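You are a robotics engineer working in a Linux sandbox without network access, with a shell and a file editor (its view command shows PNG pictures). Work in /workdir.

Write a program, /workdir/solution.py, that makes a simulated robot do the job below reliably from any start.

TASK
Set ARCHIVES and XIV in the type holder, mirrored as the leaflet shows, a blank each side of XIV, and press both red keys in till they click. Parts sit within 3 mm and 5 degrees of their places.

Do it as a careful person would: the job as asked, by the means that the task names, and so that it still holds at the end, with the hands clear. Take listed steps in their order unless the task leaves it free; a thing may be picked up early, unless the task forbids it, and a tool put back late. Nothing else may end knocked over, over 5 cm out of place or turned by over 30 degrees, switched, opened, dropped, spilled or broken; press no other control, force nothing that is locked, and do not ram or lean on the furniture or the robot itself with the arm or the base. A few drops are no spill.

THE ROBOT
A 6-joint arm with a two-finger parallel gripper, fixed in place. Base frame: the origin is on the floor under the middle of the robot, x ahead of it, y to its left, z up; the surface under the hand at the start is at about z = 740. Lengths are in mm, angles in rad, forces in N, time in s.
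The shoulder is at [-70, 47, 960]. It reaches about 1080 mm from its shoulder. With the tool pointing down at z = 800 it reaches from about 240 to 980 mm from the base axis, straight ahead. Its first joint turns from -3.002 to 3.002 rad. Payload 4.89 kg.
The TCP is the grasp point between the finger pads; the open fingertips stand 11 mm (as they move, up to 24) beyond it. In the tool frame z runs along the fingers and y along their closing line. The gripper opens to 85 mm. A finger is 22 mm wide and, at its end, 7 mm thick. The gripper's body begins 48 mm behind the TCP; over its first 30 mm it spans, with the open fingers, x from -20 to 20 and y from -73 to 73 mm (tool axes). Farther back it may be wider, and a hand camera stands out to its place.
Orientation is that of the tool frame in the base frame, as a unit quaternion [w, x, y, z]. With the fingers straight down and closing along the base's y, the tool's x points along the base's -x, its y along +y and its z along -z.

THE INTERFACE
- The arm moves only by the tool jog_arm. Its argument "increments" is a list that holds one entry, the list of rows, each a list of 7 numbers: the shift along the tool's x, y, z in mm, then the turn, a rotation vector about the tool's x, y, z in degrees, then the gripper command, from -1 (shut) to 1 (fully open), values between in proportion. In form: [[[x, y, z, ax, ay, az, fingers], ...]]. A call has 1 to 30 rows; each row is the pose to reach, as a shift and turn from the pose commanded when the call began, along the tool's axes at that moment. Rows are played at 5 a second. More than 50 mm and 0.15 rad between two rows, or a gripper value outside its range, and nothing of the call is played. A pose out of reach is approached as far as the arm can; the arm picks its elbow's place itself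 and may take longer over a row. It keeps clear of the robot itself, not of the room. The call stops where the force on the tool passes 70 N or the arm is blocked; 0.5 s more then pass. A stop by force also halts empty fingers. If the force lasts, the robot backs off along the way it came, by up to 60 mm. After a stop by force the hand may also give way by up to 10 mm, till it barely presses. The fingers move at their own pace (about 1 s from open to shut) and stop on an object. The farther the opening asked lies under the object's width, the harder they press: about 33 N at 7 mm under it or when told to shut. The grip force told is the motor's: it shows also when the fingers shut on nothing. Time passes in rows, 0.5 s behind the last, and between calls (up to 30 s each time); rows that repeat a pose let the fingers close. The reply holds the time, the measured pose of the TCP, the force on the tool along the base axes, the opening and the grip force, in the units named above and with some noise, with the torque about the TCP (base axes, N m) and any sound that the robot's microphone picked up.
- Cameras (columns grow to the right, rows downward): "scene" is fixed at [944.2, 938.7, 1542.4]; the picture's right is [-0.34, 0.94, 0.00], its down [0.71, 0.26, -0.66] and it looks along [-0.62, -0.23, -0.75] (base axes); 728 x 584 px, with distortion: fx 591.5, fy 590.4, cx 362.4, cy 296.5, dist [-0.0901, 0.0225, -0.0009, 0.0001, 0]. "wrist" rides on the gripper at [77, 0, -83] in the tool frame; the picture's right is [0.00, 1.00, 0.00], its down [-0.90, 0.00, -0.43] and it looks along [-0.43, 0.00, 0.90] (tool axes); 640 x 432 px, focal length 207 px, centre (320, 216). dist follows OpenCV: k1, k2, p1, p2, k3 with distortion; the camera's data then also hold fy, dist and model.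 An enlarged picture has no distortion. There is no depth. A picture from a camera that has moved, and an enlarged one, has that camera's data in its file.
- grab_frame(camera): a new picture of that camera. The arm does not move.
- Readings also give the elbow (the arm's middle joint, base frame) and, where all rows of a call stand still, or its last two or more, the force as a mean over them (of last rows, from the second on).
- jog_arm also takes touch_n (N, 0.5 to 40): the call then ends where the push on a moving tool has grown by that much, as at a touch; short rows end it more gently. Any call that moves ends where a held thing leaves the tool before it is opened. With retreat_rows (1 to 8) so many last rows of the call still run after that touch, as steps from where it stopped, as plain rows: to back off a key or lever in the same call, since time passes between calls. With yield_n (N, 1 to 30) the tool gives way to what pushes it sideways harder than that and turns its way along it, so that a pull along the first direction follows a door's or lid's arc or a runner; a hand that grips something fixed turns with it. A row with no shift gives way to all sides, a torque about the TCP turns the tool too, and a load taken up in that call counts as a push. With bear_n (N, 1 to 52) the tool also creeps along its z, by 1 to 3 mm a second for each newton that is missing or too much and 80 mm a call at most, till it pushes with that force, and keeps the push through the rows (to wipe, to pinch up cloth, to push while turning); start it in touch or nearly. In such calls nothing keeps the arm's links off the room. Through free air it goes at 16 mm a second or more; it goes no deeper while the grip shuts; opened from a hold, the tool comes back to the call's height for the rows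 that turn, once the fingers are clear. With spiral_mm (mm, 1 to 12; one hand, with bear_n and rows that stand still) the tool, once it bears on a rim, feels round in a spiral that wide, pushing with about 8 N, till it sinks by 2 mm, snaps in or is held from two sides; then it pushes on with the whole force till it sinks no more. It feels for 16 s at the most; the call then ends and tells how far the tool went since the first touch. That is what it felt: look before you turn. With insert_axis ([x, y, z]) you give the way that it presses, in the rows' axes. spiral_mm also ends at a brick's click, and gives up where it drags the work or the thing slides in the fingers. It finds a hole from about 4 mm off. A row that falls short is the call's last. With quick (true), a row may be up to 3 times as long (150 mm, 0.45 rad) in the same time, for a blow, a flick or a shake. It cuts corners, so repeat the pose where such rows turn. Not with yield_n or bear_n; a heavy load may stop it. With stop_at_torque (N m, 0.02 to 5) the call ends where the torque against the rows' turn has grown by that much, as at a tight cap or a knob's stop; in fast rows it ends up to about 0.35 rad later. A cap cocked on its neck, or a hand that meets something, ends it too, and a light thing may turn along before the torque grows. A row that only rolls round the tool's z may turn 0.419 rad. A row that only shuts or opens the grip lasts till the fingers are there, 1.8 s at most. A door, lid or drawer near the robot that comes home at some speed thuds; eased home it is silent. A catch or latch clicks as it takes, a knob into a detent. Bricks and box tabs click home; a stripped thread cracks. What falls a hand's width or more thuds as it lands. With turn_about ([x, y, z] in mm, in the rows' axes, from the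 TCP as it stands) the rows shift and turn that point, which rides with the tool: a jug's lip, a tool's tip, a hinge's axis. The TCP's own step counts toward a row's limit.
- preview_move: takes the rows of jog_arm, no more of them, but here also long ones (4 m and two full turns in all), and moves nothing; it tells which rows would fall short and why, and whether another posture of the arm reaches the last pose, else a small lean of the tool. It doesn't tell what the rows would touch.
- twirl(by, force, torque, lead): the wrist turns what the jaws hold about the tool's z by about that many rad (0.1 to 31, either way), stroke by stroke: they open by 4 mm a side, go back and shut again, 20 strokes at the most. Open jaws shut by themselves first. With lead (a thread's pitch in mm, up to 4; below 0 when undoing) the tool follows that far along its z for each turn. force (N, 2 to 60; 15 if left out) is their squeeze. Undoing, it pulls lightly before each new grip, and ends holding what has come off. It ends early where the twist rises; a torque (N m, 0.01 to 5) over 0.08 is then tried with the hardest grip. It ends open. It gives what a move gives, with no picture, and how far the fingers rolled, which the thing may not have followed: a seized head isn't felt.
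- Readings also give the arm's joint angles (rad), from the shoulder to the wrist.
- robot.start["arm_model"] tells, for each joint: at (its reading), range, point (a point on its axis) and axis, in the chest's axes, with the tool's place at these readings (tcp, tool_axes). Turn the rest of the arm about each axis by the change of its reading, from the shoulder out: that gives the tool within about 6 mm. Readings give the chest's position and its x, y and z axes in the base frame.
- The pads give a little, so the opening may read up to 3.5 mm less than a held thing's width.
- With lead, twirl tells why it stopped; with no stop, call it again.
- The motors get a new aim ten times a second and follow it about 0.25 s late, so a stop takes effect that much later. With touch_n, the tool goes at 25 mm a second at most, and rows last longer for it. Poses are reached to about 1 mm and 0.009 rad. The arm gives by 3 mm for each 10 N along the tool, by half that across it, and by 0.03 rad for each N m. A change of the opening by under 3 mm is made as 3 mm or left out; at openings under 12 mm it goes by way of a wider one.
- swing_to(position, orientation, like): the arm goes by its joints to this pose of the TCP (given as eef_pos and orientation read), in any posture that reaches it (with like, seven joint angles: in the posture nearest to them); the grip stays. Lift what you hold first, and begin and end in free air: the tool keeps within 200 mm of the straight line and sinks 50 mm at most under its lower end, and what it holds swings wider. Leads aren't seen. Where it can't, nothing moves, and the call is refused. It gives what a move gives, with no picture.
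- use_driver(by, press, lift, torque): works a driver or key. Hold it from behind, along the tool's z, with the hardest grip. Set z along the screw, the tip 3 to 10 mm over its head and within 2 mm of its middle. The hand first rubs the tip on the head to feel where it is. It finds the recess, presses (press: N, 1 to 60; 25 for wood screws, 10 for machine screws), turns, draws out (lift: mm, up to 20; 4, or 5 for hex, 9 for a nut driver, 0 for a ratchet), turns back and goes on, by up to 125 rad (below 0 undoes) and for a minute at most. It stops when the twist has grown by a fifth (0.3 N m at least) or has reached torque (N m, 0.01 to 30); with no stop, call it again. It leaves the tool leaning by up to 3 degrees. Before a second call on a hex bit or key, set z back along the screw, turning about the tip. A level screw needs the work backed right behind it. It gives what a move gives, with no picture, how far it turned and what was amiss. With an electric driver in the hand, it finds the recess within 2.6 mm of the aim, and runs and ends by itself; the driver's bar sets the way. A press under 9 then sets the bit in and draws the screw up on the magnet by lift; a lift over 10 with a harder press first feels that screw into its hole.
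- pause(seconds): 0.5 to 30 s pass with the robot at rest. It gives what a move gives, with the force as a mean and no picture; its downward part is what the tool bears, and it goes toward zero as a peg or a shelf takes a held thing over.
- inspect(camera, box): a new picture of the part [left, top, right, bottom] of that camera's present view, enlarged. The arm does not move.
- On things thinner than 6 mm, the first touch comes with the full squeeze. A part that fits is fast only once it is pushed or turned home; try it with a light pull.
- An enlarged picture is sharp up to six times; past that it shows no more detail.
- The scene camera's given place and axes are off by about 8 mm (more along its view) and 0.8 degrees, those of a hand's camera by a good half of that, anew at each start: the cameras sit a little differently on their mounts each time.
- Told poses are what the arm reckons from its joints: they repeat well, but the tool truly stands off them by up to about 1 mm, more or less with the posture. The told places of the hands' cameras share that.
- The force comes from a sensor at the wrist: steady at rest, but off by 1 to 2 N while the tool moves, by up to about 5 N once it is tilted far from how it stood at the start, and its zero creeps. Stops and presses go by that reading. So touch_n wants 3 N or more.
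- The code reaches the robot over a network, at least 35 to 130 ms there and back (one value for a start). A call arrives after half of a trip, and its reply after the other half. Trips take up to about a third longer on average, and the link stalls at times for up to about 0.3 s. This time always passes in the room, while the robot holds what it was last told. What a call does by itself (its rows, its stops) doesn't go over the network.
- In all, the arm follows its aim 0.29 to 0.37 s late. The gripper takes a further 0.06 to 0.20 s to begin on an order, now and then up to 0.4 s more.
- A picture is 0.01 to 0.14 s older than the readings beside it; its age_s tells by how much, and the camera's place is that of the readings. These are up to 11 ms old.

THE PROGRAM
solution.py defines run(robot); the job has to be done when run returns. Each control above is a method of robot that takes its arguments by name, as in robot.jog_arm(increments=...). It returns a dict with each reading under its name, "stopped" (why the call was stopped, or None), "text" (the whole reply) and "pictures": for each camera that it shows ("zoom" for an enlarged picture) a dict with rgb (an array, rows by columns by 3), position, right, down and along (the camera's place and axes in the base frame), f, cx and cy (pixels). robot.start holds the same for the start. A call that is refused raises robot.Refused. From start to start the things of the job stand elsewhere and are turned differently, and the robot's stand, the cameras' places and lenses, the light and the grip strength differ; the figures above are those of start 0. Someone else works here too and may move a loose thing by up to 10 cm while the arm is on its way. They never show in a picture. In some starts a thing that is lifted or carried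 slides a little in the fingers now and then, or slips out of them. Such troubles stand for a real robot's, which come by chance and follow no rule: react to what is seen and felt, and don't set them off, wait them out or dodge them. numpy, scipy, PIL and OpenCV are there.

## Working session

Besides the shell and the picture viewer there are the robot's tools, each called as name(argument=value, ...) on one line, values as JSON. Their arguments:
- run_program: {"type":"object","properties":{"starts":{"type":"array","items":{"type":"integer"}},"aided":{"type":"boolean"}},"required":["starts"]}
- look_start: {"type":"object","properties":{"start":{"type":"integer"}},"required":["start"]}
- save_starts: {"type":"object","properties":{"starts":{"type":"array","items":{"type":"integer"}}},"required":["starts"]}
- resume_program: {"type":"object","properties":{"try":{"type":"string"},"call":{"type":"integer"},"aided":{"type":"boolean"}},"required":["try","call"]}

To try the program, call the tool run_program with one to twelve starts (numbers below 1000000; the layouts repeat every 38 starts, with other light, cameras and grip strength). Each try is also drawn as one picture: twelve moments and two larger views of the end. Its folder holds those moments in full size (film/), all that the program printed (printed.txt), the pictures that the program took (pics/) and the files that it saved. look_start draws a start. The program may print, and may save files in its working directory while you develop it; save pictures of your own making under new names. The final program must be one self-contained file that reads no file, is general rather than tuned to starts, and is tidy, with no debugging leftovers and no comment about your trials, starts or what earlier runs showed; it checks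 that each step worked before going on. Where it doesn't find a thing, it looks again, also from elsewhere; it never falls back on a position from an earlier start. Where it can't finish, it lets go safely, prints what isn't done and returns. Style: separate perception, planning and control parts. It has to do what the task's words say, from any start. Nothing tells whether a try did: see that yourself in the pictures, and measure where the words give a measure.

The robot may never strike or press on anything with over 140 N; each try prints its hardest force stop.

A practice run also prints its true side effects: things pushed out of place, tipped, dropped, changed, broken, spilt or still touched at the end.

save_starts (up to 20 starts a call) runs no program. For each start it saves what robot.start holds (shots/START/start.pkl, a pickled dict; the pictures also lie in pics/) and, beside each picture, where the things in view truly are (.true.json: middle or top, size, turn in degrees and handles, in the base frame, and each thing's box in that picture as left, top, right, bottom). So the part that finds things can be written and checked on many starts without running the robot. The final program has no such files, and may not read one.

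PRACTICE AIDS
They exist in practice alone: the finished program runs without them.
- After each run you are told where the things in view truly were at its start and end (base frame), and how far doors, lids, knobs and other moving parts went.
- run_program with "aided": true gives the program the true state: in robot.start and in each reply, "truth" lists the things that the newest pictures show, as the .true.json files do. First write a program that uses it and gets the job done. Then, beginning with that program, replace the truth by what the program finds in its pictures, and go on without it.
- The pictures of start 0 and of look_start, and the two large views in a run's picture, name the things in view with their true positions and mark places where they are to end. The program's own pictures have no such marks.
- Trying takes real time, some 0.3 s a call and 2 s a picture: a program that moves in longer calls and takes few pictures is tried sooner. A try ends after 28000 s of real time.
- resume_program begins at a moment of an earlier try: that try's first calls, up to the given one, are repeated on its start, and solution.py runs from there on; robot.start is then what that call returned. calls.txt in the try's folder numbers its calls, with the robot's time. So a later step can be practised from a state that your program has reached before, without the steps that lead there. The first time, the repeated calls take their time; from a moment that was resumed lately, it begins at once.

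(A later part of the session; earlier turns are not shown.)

```bash
cd /workdir && T=runs/019_start10/trace.txt; sed -n '2143,2432p' $T | grep  "^examine\|identify\|scan\|search" | cut -c1-170 | head -40; echo; sed -n '799,1046p' $T | grep  "^examine\|identify\|^scan\|search" | cut -c1-150 | head -24
```

```text
scan([440.  724.4 825.7])
examine([477.7 699.2 760. ], (blank))
   identify -> (blank@[478.5 697.2 757.8] yaw 166.3 up [0. 0. 1.] sh 0.35 ev 5,3.49)
   identify -> (blank@[484.  709.3 768.5] yaw 165.8 up [0.03 0.87 0.5 ] sh 0.39 ev 7,9.37)
   identify -> (blank@[474.9 705.5 757.5] yaw 166.0 up [ 0.01 -0.6   0.8 ] sh 0.37 ev 6,9.64)
   scan -> X T V key blank O S key I missing ['E', 'blank']
search([440.  724.4 825.7])
scan([411.7 758.6 757.5], False)
   scan -> X T V key blank O S key I missing ['E', 'blank']
scan([653.9 674.9 740. ], False)
examine([537.6 742.6 760. ], (E))
   identify -> (E@[526.6 746.7 753. ] yaw 2.4 up [-0.63 -0.05 -0.78] sh 0.52 ev 12,14.78)
   identify -> (E@[527.3 746.8 754. ] yaw 176.9 up [-0.54  0.06 -0.84] sh 0.52 ev 12,8.15)
   identify -> (E@[527.  746.1 752.6] yaw -2.0 up [ 0.57  0.   -0.82] sh 0.56 ev 15,13.49)
examine([495.6 709.6 760. ], (blank))
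   identify -> (blank@[498.8 702.9 773.9] yaw 76.3 up [0.01 0.07 1.  ] sh 0.43 ev 17,17.54)
   identify -> (blank@[477.3 701.5 748. ] yaw 166.3 up [0. 0. 1.] sh 0.45 ev 15,19.40)
   identify -> (blank@[483.1 705.2 760.6] yaw 166.2 up [0. 1. 0.] sh 0.23 ev -10,2.44)
   scan -> X T V key blank O S key I missing ['E', 'blank']
scan([138.9 675.2 740. ], False)
   scan -> X T V key blank O S key I missing ['E', 'blank']
scan([440.  724.4 825.7], True)
examine([703.1 734.4 760. ], (E))
   identify -> (E@[720.6 734.3 756.5] yaw 179.7 up [ 0.  0. -1.] sh 0.59 ev 12,0.00)
   identify -> (E@[721.3 734.6 756.2] yaw -3.2 up [-1.   -0.    0.01] sh 0.99 ev 11,2.88)
   identify -> (E@[719.8 735.7 757.2] yaw -177.5 up [-0.01  0.98  0.17] sh 0.60 ev 8,-0.03)
examine([476.6 699.9 760. ], (blank))
   identify -> (blank@[479.3 696.4 780.8] yaw 168.1 up [0.08 0.23 0.97] sh 0.44 ev 20,19.09)
   identify -> (blank@[483.6 709.4 768.6] yaw 165.9 up [0.02 0.87 0.5 ] sh 0.39 ev 10,12.96)
   identify -> (blank@[492.1 711.8 783.6] yaw 166.3 up [0. 1. 0.] sh 0.22 ev -10,0.12)
examine([496.5 781.8 760. ], (blank))
   identify -> (blank@[497.5 779.1 754.9] yaw 166.1 up [-0.   -0.39  0.92] sh 0.61 ev 21,17.64)
   scan -> X T V key blank O S key I blank missing ['E']
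scan([411.7 758.6 757.5], True)
   scan -> X T V key blank O S key I blank missing ['E']
scan([653.9 674.9 740. ], True)
examine([537.1 743.6 760. ], (E))
   identify -> (E@[524.9 743.7 751.3] yaw 88.3 up [ 0.01  0.57 -0.82] sh 0.51 ev 11,11.14)
   identify -> (E@[527.  746.6 752.9] yaw 177.7 up [-0.56  0.03 -0.82] sh 0.65 ev 19,16.45)
   scan -> X T V key blank O S key I blank missing ['E']

scan([382.9 788.6 825.9])
search([382.9 788.6 825.9])
scan([411.4 759.3 757.3], False)
scan([138.7 675.3 740. ], False)
scan([653.7 675.2 740. ], False)
examine([537.5 742.5 760. ], (E))
   identify -> (E@[527.2 744.4 747.9] yaw 6.6 up [ 0.98 -0.18 -0.03] sh 0.51 ev 16,14.53)
   identify -> (E@[526.9 745.9 753.2] yaw 177.8 up [-0.56  0.   -0.83] sh 0.66 ev 23,18.95)
scan([382.9 788.6 825.9], True)
scan([411.4 759.3 757.3], True)
examine([700.3 738.3 760. ], (E))
   identify -> (E@[721.1 735.2 756. ] yaw -179.0 up [ 0.19 -0.03  0.98] sh 0.51 ev 8,6.58)
   identify -> (E@[720.6 734.3 755.9] yaw 0.1 up [ 0.  0. -1.] sh 0.85 ev 12,9.36)
   identify -> (E@[721.1 734.7 755.1] yaw 1.5 up [-1.  0.  0.] sh 0.83 ev 5,0.00)
scan([138.7 675.3 740. ], True)
scan([653.7 675.2 740. ], True)
examine([536.2 740.3 760. ], (E))
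   identify -> (E@[526.5 746.9 752.5] yaw -176.8 up [ 0.63  0.06 -0.78] sh 0.52 ev 14,12.79)
   identify -> (E@[526.9 746.5 752.7] yaw -4.0 up [ 0.56 -0.05 -0.82] sh 0.68 ev 21,16.98)
scan([382.9 788.6 825.9], False)
scan([382.9 588.6 825.9], False)
scan([182.9 788.6 825.9], False)
scan([582.9 788.6 825.9], False)
examine([536.7 748.3 760. ], (E))
```

```bash
cd /workdir/dev; ls -la . src; wc -l src/*; cat build.py; cat src/a_model.py
```

```text
.:
total 16004
drwxr-xr-x 5 agent agent     4096 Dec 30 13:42 .
drwxr-xr-x 7 agent agent     4096 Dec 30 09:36 ..
drwxr-xr-x 2 agent agent     4096 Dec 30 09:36 __pycache__
-rw-r--r-- 1 agent agent     3418 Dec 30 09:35 base.py
-rw-r--r-- 1 agent agent     8802 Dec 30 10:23 bench.pkl
-rw-r--r-- 1 agent agent    27215 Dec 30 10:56 bench_all.pkl
-rw-r--r-- 1 agent agent      441 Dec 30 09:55 build.py
-rw-r--r-- 1 agent agent      869 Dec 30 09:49 chroma.py
-rw-r--r-- 1 agent agent     3061 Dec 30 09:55 glyph_block.txt
-rw-r--r-- 1 agent agent     6864 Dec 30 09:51 glyphs.pkl
-rw-r--r-- 1 agent agent     2553 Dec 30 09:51 glyphs.py
-rw-r--r-- 1 agent agent      264 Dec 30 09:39 he0.npy
-rw-r--r-- 1 agent agent  2434804 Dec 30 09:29 leaf.png
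-rw-r--r-- 1 agent agent      747 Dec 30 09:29 leaf.py
-rw-r--r-- 1 agent agent   106509 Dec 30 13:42 lib.py
-rw-r--r-- 1 agent agent  1316520 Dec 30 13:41 m.png
-rw-r--r-- 1 agent agent   861978 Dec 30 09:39 m2.png
-rw-r--r-- 1 agent agent     2978 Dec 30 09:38 meas.py
-rw-r--r-- 1 agent agent     1371 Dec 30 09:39 meas2.py
-rw-r--r-- 1 agent agent      620 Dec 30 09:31 mont.py
-rw-r--r-- 1 agent agent     5102 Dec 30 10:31 mounts.pkl
-rw-r--r-- 1 agent agent 11248593 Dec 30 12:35 probe_all.pkl
-rw-r--r-- 1 agent agent   112944 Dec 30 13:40 sol_018.py
drwxr-xr-x 2 agent agent     4096 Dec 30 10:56 src
drwxr-xr-x 2 agent agent     4096 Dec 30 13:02 src_old
-rw-r--r-- 1 agent agent     1129 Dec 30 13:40 t_H.py
-rw-r--r-- 1 agent agent     1225 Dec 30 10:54 t_all_bench.py
-rw-r--r-- 1 agent agent     1338 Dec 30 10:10 t_bench.py
-rw-r--r-- 1 agent agent      732 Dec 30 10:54 t_c.py
-rw-r--r-- 1 agent agent      902 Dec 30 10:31 t_cal.py
-rw-r--r-- 1 agent agent     1130 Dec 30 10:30 t_cal2.py
-rw-r--r-- 1 agent agent     1090 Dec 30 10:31 t_col.py
-rw-r--r-- 1 agent agent      856 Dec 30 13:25 t_ends.py
-rw-r--r-- 1 agent agent     1140 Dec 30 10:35 t_glyph.py
-rw-r--r-- 1 agent agent      539 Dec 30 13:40 t_h.py
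-rw-r--r-- 1 agent agent      584 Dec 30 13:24 t_i.py
-rw-r--r-- 1 agent agent     1231 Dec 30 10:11 t_leaf.py
-rw-r--r-- 1 agent agent      430 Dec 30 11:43 t_leaf2.py
-rw-r--r-- 1 agent agent      395 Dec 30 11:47 t_leaf3.py
-rw-r--r-- 1 agent agent     1377 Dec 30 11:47 t_leaf4.py
-rw-r--r-- 1 agent agent     1454 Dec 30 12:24 t_leaf5.py
-rw-r--r-- 1 agent agent     1409 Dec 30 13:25 t_like.py
-rw-r--r-- 1 agent agent     1528 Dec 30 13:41 t_low.py
-rw-r--r-- 1 agent agent     2031 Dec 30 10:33 t_parts.py
-rw-r--r-- 1 agent agent     2219 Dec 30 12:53 t_plan.py
-rw-r--r-- 1 agent agent     1849 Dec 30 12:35 t_probe.py
-rw-r--r-- 1 agent agent      493 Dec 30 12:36 t_probe2.py
-rw-r--r-- 1 agent agent     1562 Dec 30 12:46 t_probe3.py
-rw-r--r-- 1 agent agent      326 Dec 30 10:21 t_prof.py
-rw-r--r-- 1 agent agent     1241 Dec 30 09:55 t_scene.py
-rw-r--r-- 1 agent agent     1248 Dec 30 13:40 t_stats.py
-rw-r--r-- 1 agent agent     1784 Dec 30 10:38 t_steel.py
-rw-r--r-- 1 agent agent     1365 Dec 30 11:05 t_why.py
-rw-r--r-- 1 agent agent     1825 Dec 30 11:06 t_why2.py
-rw-r--r-- 1 agent agent     1071 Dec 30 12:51 t_why3.py
-rw-r--r-- 1 agent agent      906 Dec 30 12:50 t_why4.py
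-rw-r--r-- 1 agent agent     1349 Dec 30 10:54 util.py
-rw-r--r-- 1 agent agent     2975 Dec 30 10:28 x_data.py
-rw-r--r-- 1 agent agent     1601 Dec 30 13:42 x_drop.py
-rw-r--r-- 1 agent agent     3367 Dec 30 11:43 x_leaf.py
-rw-r--r-- 1 agent agent     1832 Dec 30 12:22 x_leaf2.py
-rw-r--r-- 1 agent agent     2149 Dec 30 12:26 x_leaf3.py
-rw-r--r-- 1 agent agent      787 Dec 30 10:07 x_log.py
-rw-r--r-- 1 agent agent      707 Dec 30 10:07 x_over.py
-rw-r--r-- 1 agent agent     2134 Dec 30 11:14 x_probe.py
-rw-r--r-- 1 agent agent     7151 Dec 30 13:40 x_trace.py

src:
total 128
drwxr-xr-x 2 agent agent  4096 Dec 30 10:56 .
drwxr-xr-x 5 agent agent  4096 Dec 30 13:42 ..
-rw-r--r-- 1 agent agent 10463 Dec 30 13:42 a_model.py
-rw-r--r-- 1 agent agent 13599 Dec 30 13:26 b_view.py
-rw-r--r-- 1 agent agent  8813 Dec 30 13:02 c_scene.py
-rw-r--r-- 1 agent agent 12658 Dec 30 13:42 d_parts.py
-rw-r--r-- 1 agent agent 13054 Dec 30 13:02 e_arm.py
-rw-r--r-- 1 agent agent 14946 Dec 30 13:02 f_grasp.py
-rw-r--r-- 1 agent agent  6457 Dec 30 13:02 g_control.py
-rw-r--r-- 1 agent agent 11535 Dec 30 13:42 h_survey.py
-rw-r--r-- 1 agent agent 11932 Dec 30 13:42 i_job.py
   274 src/a_model.py
   298 src/b_view.py
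   166 src/c_scene.py
   252 src/d_parts.py
   268 src/e_arm.py
   308 src/f_grasp.py
   135 src/g_control.py
   224 src/h_survey.py
   274 src/i_job.py
  2199 total
import glob,sys
def source(extra=()):
    s=''.join(open(f).read() for f in sorted(glob.glob('/workdir/dev/src/[a-y]_*.py')))
    return s.replace('@GLYPHS@\n',open('/workdir/dev/glyph_block.txt').read())
if __name__=='__main__':
    s=source(); open('/workdir/dev/lib.py','w').write(s)
    if len(sys.argv)>1:
        extra=''.join(open(f).read() for f in sys.argv[1:] if f!='final')
        open('/workdir/solution.py','w').write(s+extra)
"""Set ARCHIVES and XIV in the type holder, mirrored, and lock both lines with the red keys.

Parts of this file: models of the things, geometry, perception, planning, control, and the job.
Lengths are in mm and angles in rad; a pose is a 4x4 matrix, in the base frame unless named.
"""
import itertools
import re
from collections import Counter
from dataclasses import dataclass, field, replace
from functools import lru_cache

import cv2
import numpy as np
from scipy import ndimage, optimize, spatial
from scipy.spatial.transform import Rotation

# =================================================================================================
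# Models of the things
# =================================================================================================

TABLE_Z = 740.0

# The holder's frame lies in the middle of its top: x runs from the red seats along the channels,
# y points to the side marked HEAD.
HOLDER_SIZE = np.array([208.0, 106.8, 18.0])
CHANNEL_Y = (24.4, -24.4)
CHANNEL_LENGTH, CHANNEL_WIDTH, CHANNEL_DEPTH = 179.4, 26.6, 10.0
SEAT_LENGTH = 16.0

TRAY_SIZE = np.array([232.0, 182.0, 10.0])
TRAY_RIM, TRAY_FLOOR = 7.0, 5.0
HAMPER_SIZE, CLOTH_BULGE = (170.0, 210.0, 90.0), 40.0

# The leaflet's sheet and its darker patches: left, top, right, bottom, grey level.
LEAFLET_SIZE, LEAFLET_SLOPE = (420.0, 300.0), np.radians(60)
LEAFLET_PRINT = [(12, 7, 188, 26, .55), (14, 81, 138, 141, .55), (150, 83, 273, 142, .8),
                 (168, 79, 264, 98, .4), (285, 80, 407, 140, .8), (334, 102, 368, 120, .4),
                 (59, 213, 144, 293, .8), (70, 204, 84, 269, .3), (151, 200, 274, 260, .55),
                 (160, 204, 266, 221, .35), (287, 203, 409, 266, .52), (295, 213, 401, 228, .35),
                 (283, 163, 409, 176, .6)]

# A part's frame lies in its middle and is the holder's when the part is set: x along the line,
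# y to the head of the glyph, z up. O and T are spare letters that stay where they are.
LETTER_WIDTH = dict(A=23.2, R=23.7, C=19.7, H=24.6, I=12.1, V=22.6, E=20.2, S=15.8, X=22.9,
                    O=22.1, T=21.3)
SIZE = {letter: np.array([width, 25.3, 23.0]) for letter, width in LETTER_WIDTH.items()}
SIZE.update(blank=np.array([52.2, 25.3, 19.5]), key=np.array([15.0, 25.0, 28.0]))
RELIEF = 2.0
KEY_NOSE_LENGTH, KEY_NOSE_WIDTH = 7.0, 10.0
KEY_TRAVEL = 1.7  # A key rests this high on its catch till it is pressed.
SAME_BOTH_WAYS, NEARLY_SAME_BOTH_WAYS = ("I", "blank", "key"), ("H", "S", "X")

# Each line from the closed end of its channel to the red seat, as the leaflet shows.
LINES = (("A", "R", "C", "H", "I", "V", "E", "S", "key"), ("blank", "X", "I", "V", "blank", "key"))
WANTED = Counter(itertools.chain(*LINES))
TYPE_SLOTS = [(line, index) for line, kinds in enumerate(LINES) for index in range(len(kinds) - 1)]
KEY_SLOTS = [(line, len(kinds) - 1) for line, kinds in enumerate(LINES)]

@GLYPHS@

# The hand, in the tool frame.
PAD_WIDTH, PAD_THICKNESS, PAD_LENGTH, FULL_GAP = 22.0, 7.5, 37.0, 85.0
CAMERA_PLACE = (77.0, 0.0, -83.0)
CAMERA_PITCH = np.radians(25.45)


def fingertip_z(gap):
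    """How far the fingertips stand beyond the TCP; the fingers swing on 57.5 mm links."""
    return np.sqrt(57.5 ** 2 - (gap / 2 - 5.7) ** 2) - 33.0


def glyph_outlines(letter):
    """The glyph's outlines in mm, each running with the raised face on its left."""
    return [np.array([pair.split(",") for pair in outline.split()], float) / 10
            for outline in GLYPHS[letter].split("|")]


# =================================================================================================
# Geometry
# =================================================================================================

UP = np.array([0.0, 0.0, 1.0])


def pose_of(position=(0, 0, 0), rotation=None):
    pose = np.eye(4)
    pose[:3, 3] = position
    if rotation is not None:
        pose[:3, :3] = rotation
    return pose


def rotation_by(vector):
    return Rotation.from_rotvec(vector).as_matrix()


def level_pose(position, yaw):
    return pose_of(position, rotation_by(yaw * UP))


def yaw_of(pose):
    return np.arctan2(pose[1, 0], pose[0, 0])


def inverse(pose):
    return np.linalg.inv(pose)


def apply(pose, points):
    return np.asarray(points, float) @ pose[:3, :3].T + pose[:3, 3]


def shifted(pose, shift):
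    """The pose (or stack of poses) moved by a shift along the base axes."""
    moved = pose.copy()
    moved[..., :3, 3] += shift
    return moved


def nudged(pose, twist):
    """The pose shifted by twist[:3] and turned about its own origin by twist[3:]."""
    return pose_of(pose[:3, 3] + twist[:3], rotation_by(twist[3:]) @ pose[:3, :3])


def offset(pose, other):
    """Distance and angle between two poses."""
    turn = Rotation.from_matrix(pose[:3, :3].T @ other[:3, :3])
    return np.linalg.norm(pose[:3, 3] - other[:3, 3]), turn.magnitude()


def unit(vectors):
    return vectors / np.maximum(np.linalg.norm(vectors, axis=-1, keepdims=True), 1e-9)


def dot(one, other):
    return (one * other).sum(axis=-1)


def grid(half_x, half_y, step):
    """Points of the plane z = 0 round the origin, as an array of rows (y) by columns (x)."""
    xs, ys = (np.arange(-round(half / step), round(half / step) + 1) * step
              for half in (half_x, half_y))
    x, y = np.meshgrid(xs, ys)
    return np.stack([x, y, np.zeros_like(x)], axis=-1)


def in_rectangle(points, half_x, half_y):
    return (abs(points[..., 0]) <= half_x) & (abs(points[..., 1]) <= half_y)


@dataclass
class Box:
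    pose: np.ndarray
    half: np.ndarray

    def corners(self):
        return apply(self.pose, list(itertools.product(*[(-h, h) for h in self.half])))

    def local(self, points):
        """Points in the box's frame, as three rows: x, y and z."""
        axes = self.pose[:3, :3].T
        return axes @ points.reshape(-1, 3).T - axes @ self.pose[:3, 3:]

    def distance(self, points):
        """Distance of points from the box; negative inside."""
        x, y, z = abs(self.local(points)) - self.half[:, None]
        outside = np.sqrt(np.maximum(x, 0) ** 2 + np.maximum(y, 0) ** 2 + np.maximum(z, 0) ** 2)
        return (outside + np.minimum(np.maximum(np.maximum(x, y), z), 0)).reshape(points.shape[:-1])

    def hides(self, eye, points):
        """Whether the box lies between the eye and each point."""
        start, half = self.local(eye), self.half[:, None]
        ray = self.local(points) - start
        ray[abs(ray) < 1e-9] = 1e-9
        one, other = (-half - start) / ray, (half - start) / ray
        enter, leave = np.minimum(one, other).max(axis=0), np.maximum(one, other).min(axis=0)
        return ((enter < leave) & (enter < 1) & (leave > 0)).reshape(points.shape[:-1])

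    def grown(self, margin):
        return Box(self.pose, self.half + margin)


def box_between(pose, low, high):
    """The box with these opposite corners in the frame of the pose."""
    low, high = np.array(low, float), np.array(high, float)
    return Box(pose @ pose_of((low + high) / 2), abs(high - low) / 2)


@dataclass(eq=False)
class Part:
    """A letter, blank or key where it was last seen, with how well its edges matched."""
    kind: str
    pose: np.ndarray
    share: float = 0.0
    evidence: float = 0.0

    @property
    def position(self):
        return self.pose[:3, 3]

    def box(self):
        return Box(self.pose, SIZE[self.kind] / 2)


def misfit(kind, pose, other):
    """Distance and angle between two poses of a part, as far as its shape tells them apart."""
    flips = np.eye(3)[:3 if kind == "blank" else int(kind in SAME_BOTH_WAYS), ::-1] * np.pi
    return min(offset(pose @ pose_of(rotation=rotation_by(flip)), other)
               for flip in (np.zeros(3), *flips))


def half_height(kind, rotation):
    """Height of a part's middle over its lowest corner."""
    return abs(rotation[2, :3]) @ SIZE[kind] / 2


def resting_rotations():
    """The rotations with which a part lies on each of its faces, upright first."""
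    return [rotation_by(np.multiply(turn, np.pi / 2))
            for turn in ((0, 0, 0), (0, 1, 0), (0, -1, 0), (1, 0, 0), (-1, 0, 0), (2, 0, 0))]


def face_down(pose):
    """The number of the resting rotation that is nearest to how a part lies."""
    return int(np.argmax([face[2] @ pose[2, :3] for face in resting_rotations()]))


def resting_pose(kind, rotation, point, floor):
    return pose_of((*point[:2], floor + half_height(kind, rotation)), rotation)


def holder_boxes(holder):
    """The holder's floor and walls."""
    x, y, height = HOLDER_SIZE / [2, 2, 1]
    end, (head, foot), side = CHANNEL_LENGTH / 2, CHANNEL_Y, CHANNEL_WIDTH / 2
    spans = [(-x, head + side, x, y), (-x, foot + side, x, head - side), (-x, -y, x, foot - side),
             (-x, -y, -end, y), (end, -y, x, y)]
    return ([box_between(holder, (-x, -y, -height), (x, y, -CHANNEL_DEPTH))]
            + [box_between(holder, (x0, y0, -height), (x1, y1, 0)) for x0, y0, x1, y1 in spans])


def tray_boxes(tray):
    """A tray's floor and rims; its frame lies in the middle of its underside."""
    x, y, height = TRAY_SIZE / [2, 2, 1]
    spans = [(-x, -y, x, TRAY_RIM - y), (-x, y - TRAY_RIM, x, y),
             (-x, -y, TRAY_RIM - x, y), (x - TRAY_RIM, -y, x, y)]
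    return ([box_between(tray, (-x, -y, 0), (x, y, TRAY_FLOOR))]
            + [box_between(tray, (x0, y0, 0), (x1, y1, height)) for x0, y0, x1, y1 in spans])


def sheet_pose(leaflet):
    """The frame of the leaflet's sheet, from that of the middle of its lower edge."""
    return leaflet @ pose_of(rotation=rotation_by([LEAFLET_SLOPE, 0, 0]))


def leaflet_boxes(leaflet):
    """The leaflet's sheet, and the space under it that its stand takes."""
    width, height = LEAFLET_SIZE
    return [box_between(sheet_pose(leaflet), (-width / 2, 0, -6), (width / 2, height + 7, 0)),
            box_between(leaflet, (-width / 2, 80, 0), (width / 2, 230, 120))]


def kind_at(slot):
    """The kind of part for a slot, which is given as its line and its number there."""
    return LINES[slot[0]][slot[1]]


def place_in_line(line, index):
    """Where a part belongs in the holder's frame; the line's play is shared out evenly."""
    kinds = LINES[line]
    widths = [SIZE[kind][0] for kind in kinds]
    play = (CHANNEL_LENGTH - sum(widths)) / (len(kinds) + 1)
    x = CHANNEL_LENGTH / 2 - sum(widths[:index]) - widths[index] / 2 - play * (index + 1)
    return pose_of((x, CHANNEL_Y[line], SIZE[kinds[index]][2] / 2 - CHANNEL_DEPTH))
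```

```bash
cd /workdir/dev; cat src/b_view.py src/c_scene.py
```

```text
# =================================================================================================
# Perception: pictures and edge fitting
# =================================================================================================

class View:
    """A picture with its camera's pose, its colour maps and what of the hand stands in it."""

    def __init__(self, picture, camera=None, hand=()):
        axes = np.column_stack([picture["right"], picture["down"], picture["along"]])
        told = pose_of(picture["position"], Rotation.from_matrix(axes).as_matrix())
        self.camera = told if camera is None else camera
        self.hand = list(hand)
        self.focal = np.array([picture["f"], picture.get("fy", picture["f"])], float)
        self.centre = np.array([picture["cx"], picture["cy"]], float) - 0.5
        self.radial = np.array(picture.get("dist", np.zeros(5)), float)[:2]
        rgb = cv2.GaussianBlur(np.asarray(picture["rgb"], np.float32), (0, 0), 0.7)
        self.size = np.array(rgb.shape[1::-1])
        self.lab = cv2.cvtColor(rgb / 255, cv2.COLOR_RGB2Lab) * np.float32([1, 1.5, 1.5])
        red, green, blue = np.log(rgb + 8).transpose(2, 0, 1)
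        # Ratios of the colours hardly change in a shadow. Warmth grows from steel over felt to
        # wood; tint is high on brass and low on red.
        self.light = np.ascontiguousarray(green)
        self.warmth = red - blue
        self.tint = 2 * green - red - blue

    @property
    def eye(self):
        return self.camera[:3, 3]

    def project(self, points):
        local = (points - self.eye) @ self.camera[:3, :3]
        depth = local[..., 2:]
        flat = np.where(depth > 1, local[..., :2] / np.maximum(depth, 1), 1e3)
        if self.radial.any():
            square = np.minimum((flat ** 2).sum(axis=-1, keepdims=True), 1.5)
            flat = flat * (1 + self.radial[0] * square + self.radial[1] * square ** 2)
        return flat * self.focal + self.centre

    def rays(self):
        """The direction in which each pixel looks, but for distortion."""
        pixels = np.stack(np.meshgrid(*map(np.arange, self.size)), axis=-1)
        flat = (pixels - self.centre) / self.focal
        return np.concatenate([flat, np.ones_like(flat[..., :1])], axis=-1) @ self.camera[:3, :3].T

    def along_ray(self, points, z):
        """Where the lines of sight through some points reach a height."""
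        rays = points - self.eye
        return self.eye + rays * (z - self.eye[2]) / rays[..., 2:]

    def middle_at(self, z):
        """The point at a height that shows in the middle of the picture."""
        flat = (self.size / 2 - self.centre) / self.focal
        return self.along_ray(apply(self.camera, (*flat, 1)), z)

    def pixels_per_mm(self, point):
        return self.focal[0] / max((point - self.eye) @ self.camera[:3, 2], 1)

    def shows(self, points, blockers=(), border=2):
        """Whether each point lies in the picture and is hidden by neither hand nor blockers."""
        pixels = self.project(points)
        shown = ((pixels >= border) & (pixels <= self.size - 1 - border)).all(axis=-1)
        for box in itertools.chain(self.hand, blockers):
            shown &= ~box.hides(self.eye, points)
        return shown

    def sample(self, image, points):
        """The values of one of the maps at a 2-D array of points."""
        return sample_pixels(image, self.project(points))


def sample_pixels(image, pixels):
    pixels = np.clip(pixels, -1e4, 1e4).astype(np.float32)
    return cv2.remap(image, pixels, None, cv2.INTER_LINEAR, borderMode=cv2.BORDER_REPLICATE)


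def hand_boxes(tool, gap):
    """Boxes round the fingers and the gripper's body."""
    tip, inner = fingertip_z(gap), gap / 2
    boxes = [box_between(tool, (-24, -75, -48), (24, 75, -110))]
    for side in (-1, 1):
        boxes += [box_between(tool, (-12, side * (inner + .6), tip + .8),
                              (12, side * (inner + 9), tip - 20)),
                  box_between(tool, (-12, side * (inner + .6), tip - 10),
                              (12, side * (inner + 17), tip - 40)),
                  box_between(tool, (-21, side * (inner - 2), tip - 34),
                              (21, side * max(inner + 40, 66), -60))]
    return boxes


@dataclass
class Edges:
    """Points on a model's edges, with the edge's direction and the normals of its two faces."""
    points: np.ndarray
    along: np.ndarray
    faces: np.ndarray
    glyph: np.ndarray


def edges_from(segments, spacing):
    """Edges from segments (start, end, normal of one face, of the other, belongs to a glyph)."""
    rows = []
    for start, end, one, other, glyph in segments:
        start, end = np.array(start, float), np.array(end, float)
        length = np.linalg.norm(end - start)
        count = int(round(length / spacing - (0 if glyph else 0.5)))
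        rows += [(start + (end - start) * (i + 0.5) / count, (end - start) / length,
                  (one, other), glyph) for i in range(count)]
    return Edges(*(np.array(column) for column in zip(*rows)))


def flat_outline(corners, z, glyph=False):
    """Segments round a level polygon that is seen from above."""
    return [((*a, z), (*b, z), UP, UP, glyph) for a, b in zip(corners, np.roll(corners, -1, 0))]


def rectangle(half_x, half_y, y=0.0):
    return np.array([(-half_x, -half_y), (half_x, -half_y), (half_x, half_y),
                     (-half_x, half_y)]) + (0, y)


def body_profile(kind):
    """The x-z outline of a part's body, anticlockwise; the body is this drawn out along y."""
    x, _, z = SIZE[kind] / 2
    if kind == "key":
        nose, shoulder = KEY_NOSE_WIDTH / 2, KEY_NOSE_LENGTH - z
        return np.array([(-nose, -z), (nose, -z), (x, shoulder), (x, z), (-x, z), (-x, shoulder)])
    top = z - RELIEF if kind in GLYPHS else z
    return np.array([(-x, -z), (x, -z), (x, top), (-x, top)])


def body_corners(kind):
    return np.array([(x, side * SIZE[kind][1] / 2, z)
                     for x, z in body_profile(kind) for side in (-1, 1)])


@lru_cache(None)
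def part_edges(kind):
    profile, y = body_profile(kind), SIZE[kind][1] / 2
    following = np.roll(profile, -1, 0)
    normals = unit(np.array([(dz, 0, -dx) for dx, dz in following - profile]))
    segments = []
    for i, ((x0, z0), (x1, z1)) in enumerate(zip(profile, following)):
        segments.append(((x0, -y, z0), (x0, y, z0), normals[i - 1], normals[i], False))
        segments += [((x0, side * y, z0), (x1, side * y, z1), normals[i], (0, side, 0), False)
                     for side in (-1, 1)]
    if kind in GLYPHS:
        for outline in glyph_outlines(kind):
            segments += flat_outline(outline, SIZE[kind][2] / 2, glyph=True)
    return edges_from(segments, 1.6)


@lru_cache(None)
def holder_edges():
    bevel = 0.4
    segments = flat_outline(rectangle(*HOLDER_SIZE[:2] / 2 - bevel / 2), 0)
    for y in CHANNEL_Y:
        segments += flat_outline(
            rectangle(CHANNEL_LENGTH / 2 + bevel, CHANNEL_WIDTH / 2 + bevel, y), 0)
    return edges_from(segments, 3.0)


@lru_cache(None)
def tray_edges():
    return edges_from(flat_outline(rectangle(*TRAY_SIZE[:2] / 2 - TRAY_RIM), TRAY_FLOOR + 1), 6.0)


@dataclass
class Matches:
    """Where one view shows a model's edge points: pixel, normal there, and the edge's contrast."""
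    view: View
    index: np.ndarray
    pixels: np.ndarray
    normals: np.ndarray
    contrast: np.ndarray
    scale: float

    def misses(self, edges, pose):
        """Distances in mm from the model's edge points to the edges found."""
        projected = self.view.project(apply(pose, edges.points[self.index]))
        return ((projected - self.pixels) * self.normals).sum(axis=1) / self.scale

    def weights(self):
        return np.clip(self.contrast / 2.5, 0, 1) ** 2


def match_edges(edges, pose, view, reach, blockers=()):
    """Look across each visible edge point, up to `reach` mm, for the strongest change of colour."""
    points = apply(pose, edges.points)
    facing = np.einsum("nfk,nk->nf", edges.faces @ pose[:3, :3].T, unit(view.eye - points))
    grazing = (facing.min(axis=1) > 0) & (facing.min(axis=1) < 0.2)
    index = np.flatnonzero((facing.max(axis=1) > 0.05) & ~grazing & view.shows(points, blockers, 4))
    if len(index) < 4:
        return None
    points = points[index]
    scale = view.pixels_per_mm(points.mean(axis=0))
    pixels = view.project(points)
    along = unit(view.project(points + edges.along[index] @ pose[:3, :3].T) - pixels)
    normals = np.column_stack([-along[:, 1], along[:, 0]])
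    span = max(reach * scale, 2.0)
    steps = np.arange(-np.ceil(2 * span) - 7, np.ceil(2 * span) + 8) / 2
    across = pixels[:, None] + steps[:, None] * normals[:, None]
    profile = sum(sample_pixels(view.lab, across + k * along[:, None]) for k in (-1.5, 0, 1.5)) / 3
    slope = 2 * ndimage.gaussian_filter1d(profile, 0.8, axis=1, order=1, mode="nearest")
    strength = np.linalg.norm(slope, axis=2)
    glyph = edges.glyph[index]
    strength[glyph] *= slope[glyph, :, 0] < 0
    # Smoothing again makes one edge of the two flanks of a thin highlight on a bevel.
    strength = ndimage.gaussian_filter1d(strength, 3.0, axis=1, mode="nearest")
    best = (strength * np.exp(-0.5 * (steps / span) ** 2))[:, 6:-6].argmax(axis=1) + 6
    before, peak, after = (strength[np.arange(len(index)), best + k] for k in (-1, 0, 1))
    fine = np.clip((after - before) / np.maximum(2 * (2 * peak - before - after), 1e-6), -1.5, 1.5)
    found = pixels + (steps[best] + fine / 2)[:, None] * normals
    return Matches(view, index, found, normals, peak, scale)


def freedoms(shifts, turns=(), axes=np.eye(3)):
    """Twists that a fit may use, from (axis number, spread) pairs; turns in degrees."""
    return np.array([np.r_[axes[:, axis] * spread, 0, 0, 0] for axis, spread in shifts]
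                    + [np.r_[0, 0, 0, axes[:, axis] * np.radians(spread)] for axis, spread in turns])


FLAT = freedoms([(0, 20), (1, 20)], [(2, 20)])
LEVEL = freedoms([(0, 20), (1, 20), (2, 4)], [(2, 20)])
FREE = freedoms([(0, 20), (1, 20), (2, 10)], [(0, 15), (1, 15), (2, 20)])


def fit_pose(edges, pose, views, free, reaches, blockers=()):
    """Move a model along the twists `free` till its edges lie on those of the views.

    Gives the pose and the share of the visible edge points that found an edge in their place.
    """
    amounts, matches = np.zeros(len(free)), []

    def misses(trial):
        moved = nudged(pose, trial @ free)
        return np.concatenate([match.misses(edges, moved) for match in matches])

    for reach in reaches:
        current = nudged(pose, amounts @ free)
        matches = [match for view in views
                   if (match := match_edges(edges, current, view, reach, blockers))]
        if not matches:
            return pose, 0.0
        contrast = np.concatenate([match.weights() for match in matches])
        blur = np.concatenate([np.full(len(match.index), 1 / match.scale) for match in matches])
        tolerance = np.maximum(reach / 3, 0.6 * blur)
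        miss = misses(amounts)
        jacobian = np.column_stack([(misses(amounts + 0.01 * step) - miss) / 0.01
                                    for step in np.eye(len(free))])
        change = np.zeros(len(free))
        for _ in range(6):
            left = miss + jacobian @ change
            weight = contrast / (1 + (left / tolerance) ** 2) ** 2 / (2 * tolerance) ** 2
            change = -np.linalg.solve(jacobian.T * weight @ jacobian + np.eye(len(free)),
                                      jacobian.T @ (weight * miss) + amounts)
        amounts = amounts + change
    hit = abs(misses(amounts)) < np.maximum(0.45, blur)
    return nudged(pose, amounts @ free), float(np.mean(hit * np.minimum(4 * contrast, 1)))


def edge_evidence(edges, pose, views, blockers=()):
    """The count of visible edge points that lie on an edge, less a part of those that do not."""
    matches = [match for view in views if (match := match_edges(edges, pose, view, 1.0, blockers))]
    return sum((np.exp(-(match.misses(edges, pose) / 0.5) ** 2) * np.minimum(match.contrast, 1)
                - 0.35).sum() for match in matches)


def calibrate_mount(mount, holder, views):
    """Fit the hand camera's mount and the holder's pose to views from all round.

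    Gives both, and the median miss of the holder's edges; the views get the new mount.
    """
    edges = holder_edges()
    spread = np.r_[np.full(3, 3.5), np.radians([.4, .4, .4]), 30, 30, 0.5, np.radians(20)]

    def unpack(amounts):
        values = amounts * spread
        fitted = nudged(mount, values[:6])
        for view in views:
            view.camera = view.tool @ fitted
        return fitted, nudged(holder, np.r_[values[6:9], 0, 0, values[9]])

    def misses(amounts):
        pose = unpack(amounts)[1]
        miss = np.concatenate([match.misses(edges, pose) * match.weights() for match in matches])
        return np.r_[miss / (1 + (miss / 0.5) ** 2) ** 0.25, 1.5 * amounts]

    # The fit starts from the edges that each view shows by itself, whatever the mount's error.
    amounts = np.zeros(len(spread))
    starts = [fit_pose(edges, holder, [view], LEVEL, (10, 7, 5, 3, 2))[0] for view in views]
    for reach in (2.0, 2.0, 1.5, 1.0):
        matches = [match for view, start in zip(views, starts)
                   if (match := match_edges(edges, start, view, reach))]
        amounts = optimize.least_squares(misses, amounts).x
        starts = [unpack(amounts)[1]] * len(views)
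    return (*unpack(amounts), float(np.median(abs(misses(amounts)))))


# =================================================================================================
# Perception: holder, trays, leaflet and clutter
# =================================================================================================

def rotated_search(layers, patterns, half, step, yaws):
    """Best response over the yaws at each cell of some maps, and the yaw that gives it.

    `patterns` gives, for points in the sought thing's frame, one filter for each layer.
    """
    cells = grid(half, half, step)
    responses = np.array([
        sum(cv2.filter2D(np.float32(layer), -1, np.float32(kernel), borderType=cv2.BORDER_REPLICATE)
            for layer, kernel in zip(layers, patterns(cells @ rotation_by(yaw * UP))))
        for yaw in yaws])
    return responses.max(axis=0), yaws[responses.argmax(axis=0)]


def contrast_filter(plus, minus):
    return plus / plus.sum() - minus / minus.sum()


def top_view(views, centre, half, step, blockers=()):
    """Level cells round a point, their warmth (1 on wood) and tint, and whether a view shows them."""
    cells = grid(half, half, step) + centre
    total = np.zeros((3, *cells.shape[:2]), np.float32)
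    for view in views:
        blur = max(0.4 * step * view.pixels_per_mm(np.asarray(centre)), 0.3)
        warmth, tint = (view.sample(cv2.GaussianBlur(layer, (0, 0), blur), cells)
                        for layer in (view.warmth, view.tint))
        shown = view.shows(cells, blockers)
        if shown.any():
            wood = np.percentile(warmth[shown], 60)
            total += np.array([warmth / wood, tint, np.ones_like(tint)]) * shown
    return cells, *(total[:2] / np.maximum(total[2], 1)), total[2] > 0


def holder_patterns(points):
    x, y = HOLDER_SIZE[:2] / 2
    in_line = abs(abs(points[..., 1]) - CHANNEL_Y[0])
    channels = (in_line < CHANNEL_WIDTH / 2 + 3) & (abs(points[..., 0]) < CHANNEL_LENGTH / 2 + 3)
    frame = in_rectangle(points, x - 1, y - 1) & ~channels
    around = in_rectangle(points, x + 16, y + 16) & ~in_rectangle(points, x + 2, y + 2)
    seats = (in_line < 12) & (abs(points[..., 0] + (CHANNEL_LENGTH - SEAT_LENGTH) / 2) < 9)
    near_seats = (in_line < 24) & (abs(points[..., 0]) < x) & ~seats
    return contrast_filter(around, frame), 0.7 * contrast_filter(seats, near_seats)


def find_holder(views, centre, half, blockers=()):
    """The pose of the steel frame with two red seats in the square round a point, or None."""
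    step, top = 3.0, (*centre[:2], TABLE_Z + HOLDER_SIZE[2])
    cells, warmth, tint, shown = top_view(views, top, half, step, blockers)
    layers = np.where(shown, np.clip(warmth, 0, 1), 0.6), np.clip(-tint / 0.5, 0, 1)
    response, yaw = rotated_search(layers, holder_patterns, 140, step,
                                   np.radians(np.arange(0, 360, 4)))
    best = np.unravel_index(response.argmax(), response.shape)
    return level_pose(cells[best], yaw[best]) if response[best] > 0.6 else None


def tray_patterns(points):
    x, y = TRAY_SIZE[:2] / 2 - TRAY_RIM
    inside = in_rectangle(points, x - 2, y - 2) & ~in_rectangle(points, x - 22, y - 22)
    around = in_rectangle(points, x + 18, y + 18) & ~in_rectangle(points, x + 2, y + 2)
    return [contrast_filter(around, inside)]


def find_trays(views, centre, half, blockers):
    """Poses of the two felt-lined trays in the square round a point, as far as they are seen."""
    step, floor = 4.0, (*centre[:2], TABLE_Z + TRAY_FLOOR)
    cells, warmth, _, shown = top_view(views, floor, half, step, blockers)
    layer = np.where(shown, np.clip(warmth, 0.3, 0.9), 0.75)
    response, yaw = rotated_search([layer], tray_patterns, 170, step,
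                                   np.radians(np.arange(0, 180, 3)))
    trays = []
    while response.max() > 0.15 and len(trays) < 2:
        best = np.unravel_index(response.argmax(), response.shape)
        tray = level_pose(cells[best] - TRAY_FLOOR * UP, yaw[best])
        trays.append(fit_pose(tray_edges(), tray, views, FLAT, (8, 6, 4), blockers)[0])
        response[np.linalg.norm(cells - cells[best], axis=-1) < TRAY_SIZE[1]] = 0
    return trays


def leaflet_pattern(step):
    """Points on the leaflet's sheet, in the frame of its lower edge, and their grey levels."""
    width, height = (int(side) for side in LEAFLET_SIZE)
    sheet = np.ones((height, width), np.float32)
    for left, top, right, bottom, grey in LEAFLET_PRINT:
        sheet[top:bottom, left:right] = grey
    sheet = cv2.GaussianBlur(np.log(sheet), (0, 0), step / 3)
    rows, columns = np.mgrid[step // 2 + 2:height - 2:step, step // 2 + 2:width - 2:step]
    points = np.stack([columns - width / 2 - 3, height + 6 - rows, 0 * rows], axis=-1)
    return apply(sheet_pose(np.eye(4)), points.reshape(-1, 3)), sheet[rows, columns].ravel()


def correlation(values, pattern, weights):
    """Weighted correlation of each row of values with a pattern."""
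    total = np.maximum(weights.sum(axis=-1, keepdims=True), 1e-6)
    values, pattern = (array - (array * weights).sum(axis=-1, keepdims=True) / total
                       for array in (values, pattern))
    power = (weights * values ** 2).sum(axis=-1) * (weights * pattern ** 2).sum(axis=-1)
    return (weights * values * pattern).sum(axis=-1) / np.sqrt(power + 1e-6)


def print_maps(view, blur):
    """The view's brightness, evened out against glare, and which pixels the hand leaves free."""
    free = np.float32(view.shows(view.eye + 500 * view.rays()))
    wide = cv2.GaussianBlur(view.light * free, (0, 0), 14) / (cv2.GaussianBlur(free, (0, 0), 14) + 1e-3)
    return cv2.GaussianBlur(np.tanh((view.light - wide) / 0.2), (0, 0), blur), free


def find_leaflet(views, centre, half):
    """The leaflet's pose in the square round a point, found by its print, or None."""

    def agreement(places, yaw, points, grey, maps):
        turn, score, seen = rotation_by(yaw * UP), 0, 0
        for view, layers in zip(views, maps):
            pixels = view.project(places[:, None] + points @ turn.T)
            light, free = (sample_pixels(layer, pixels) for layer in layers)
            facing = unit(view.eye - places) @ turn @ sheet_pose(np.eye(4))[:3, 2] > 0.1
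            score += correlation(light, grey, free) * free.mean(axis=1) * facing
            seen += free.mean(axis=1)
        return score / np.maximum(seen, 0.4 * len(views))

    def refined(place, step):
        def loss(values):
            return -agreement(np.array([(*values[:2], TABLE_Z)]), values[2] / 200, *pattern, maps)[0]

        pattern, maps = leaflet_pattern(step), [print_maps(view, step / 6) for view in views]
        results = [optimize.minimize(loss, start, method="Nelder-Mead", options=dict(
            initial_simplex=start + np.vstack([np.zeros(3), step * np.eye(3)]), xatol=0.3, fatol=0.01))
            for start in place]
        return min(results, key=lambda result: result.fun)

    places = (grid(half, half, 18) + (*centre[:2], TABLE_Z)).reshape(-1, 3)
    coarse = *leaflet_pattern(28), [print_maps(view, 5) for view in views]
    candidates = []
    for yaw in np.radians(np.arange(0, 360, 7.5)):
        score = agreement(places, yaw, *coarse)
        candidates.append((score.max(), *places[score.argmax(), :2], 200 * yaw))
    best = refined([refined(np.array(sorted(candidates)[-6:])[:, 1:], 16).x], 6)
    return level_pose((*best.x[:2], TABLE_Z), best.x[2] / 200) if -best.fun > 0.4 else None


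def find_hampers(views, centre, half, blockers):
    """Boxes round hampers of yellow cloth. The near rim cuts the cloth off in a straight line."""
    step, (depth, width, height) = 4.0, HAMPER_SIZE
    cells, _, tint, _ = top_view(views, (*centre[:2], TABLE_Z + height), half, step, blockers)
    yellow = cv2.morphologyEx(np.uint8(tint > 0.6), cv2.MORPH_CLOSE, np.ones((7, 7), np.uint8))
    yellow = cv2.morphologyEx(yellow, cv2.MORPH_OPEN, np.ones((3, 3), np.uint8))
    boxes = []
    for outline in cv2.findContours(yellow, cv2.RETR_EXTERNAL, cv2.CHAIN_APPROX_SIMPLE)[0]:
        if cv2.contourArea(outline) * step ** 2 < 0.2 * depth * width:
            continue
        columns, rows = cv2.approxPolyDP(cv2.convexHull(outline), 1.5, True)[:, 0].T
        corners = cells[rows, columns]
        inward = np.cross(UP, np.roll(corners, -1, 0) - corners)
        rim = dot(inward, unit(corners - views[0].eye)).argmax()
        frame = level_pose(corners[rim], np.arctan2(inward[rim, 1], inward[rim, 0]))
        x, y, _ = apply(inverse(frame), corners).T
        slack = max(width - np.ptp(y), 10)
        boxes += [box_between(frame, (x.min() - 8, y.min() - slack, -height),
                              (x.min() + depth, y.max() + slack, 0)),
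                  box_between(frame, (x.min() + 25, y.min(), 0),
                              (x.min() + depth, y.max(), CLOTH_BULGE))]
    return boxes
```

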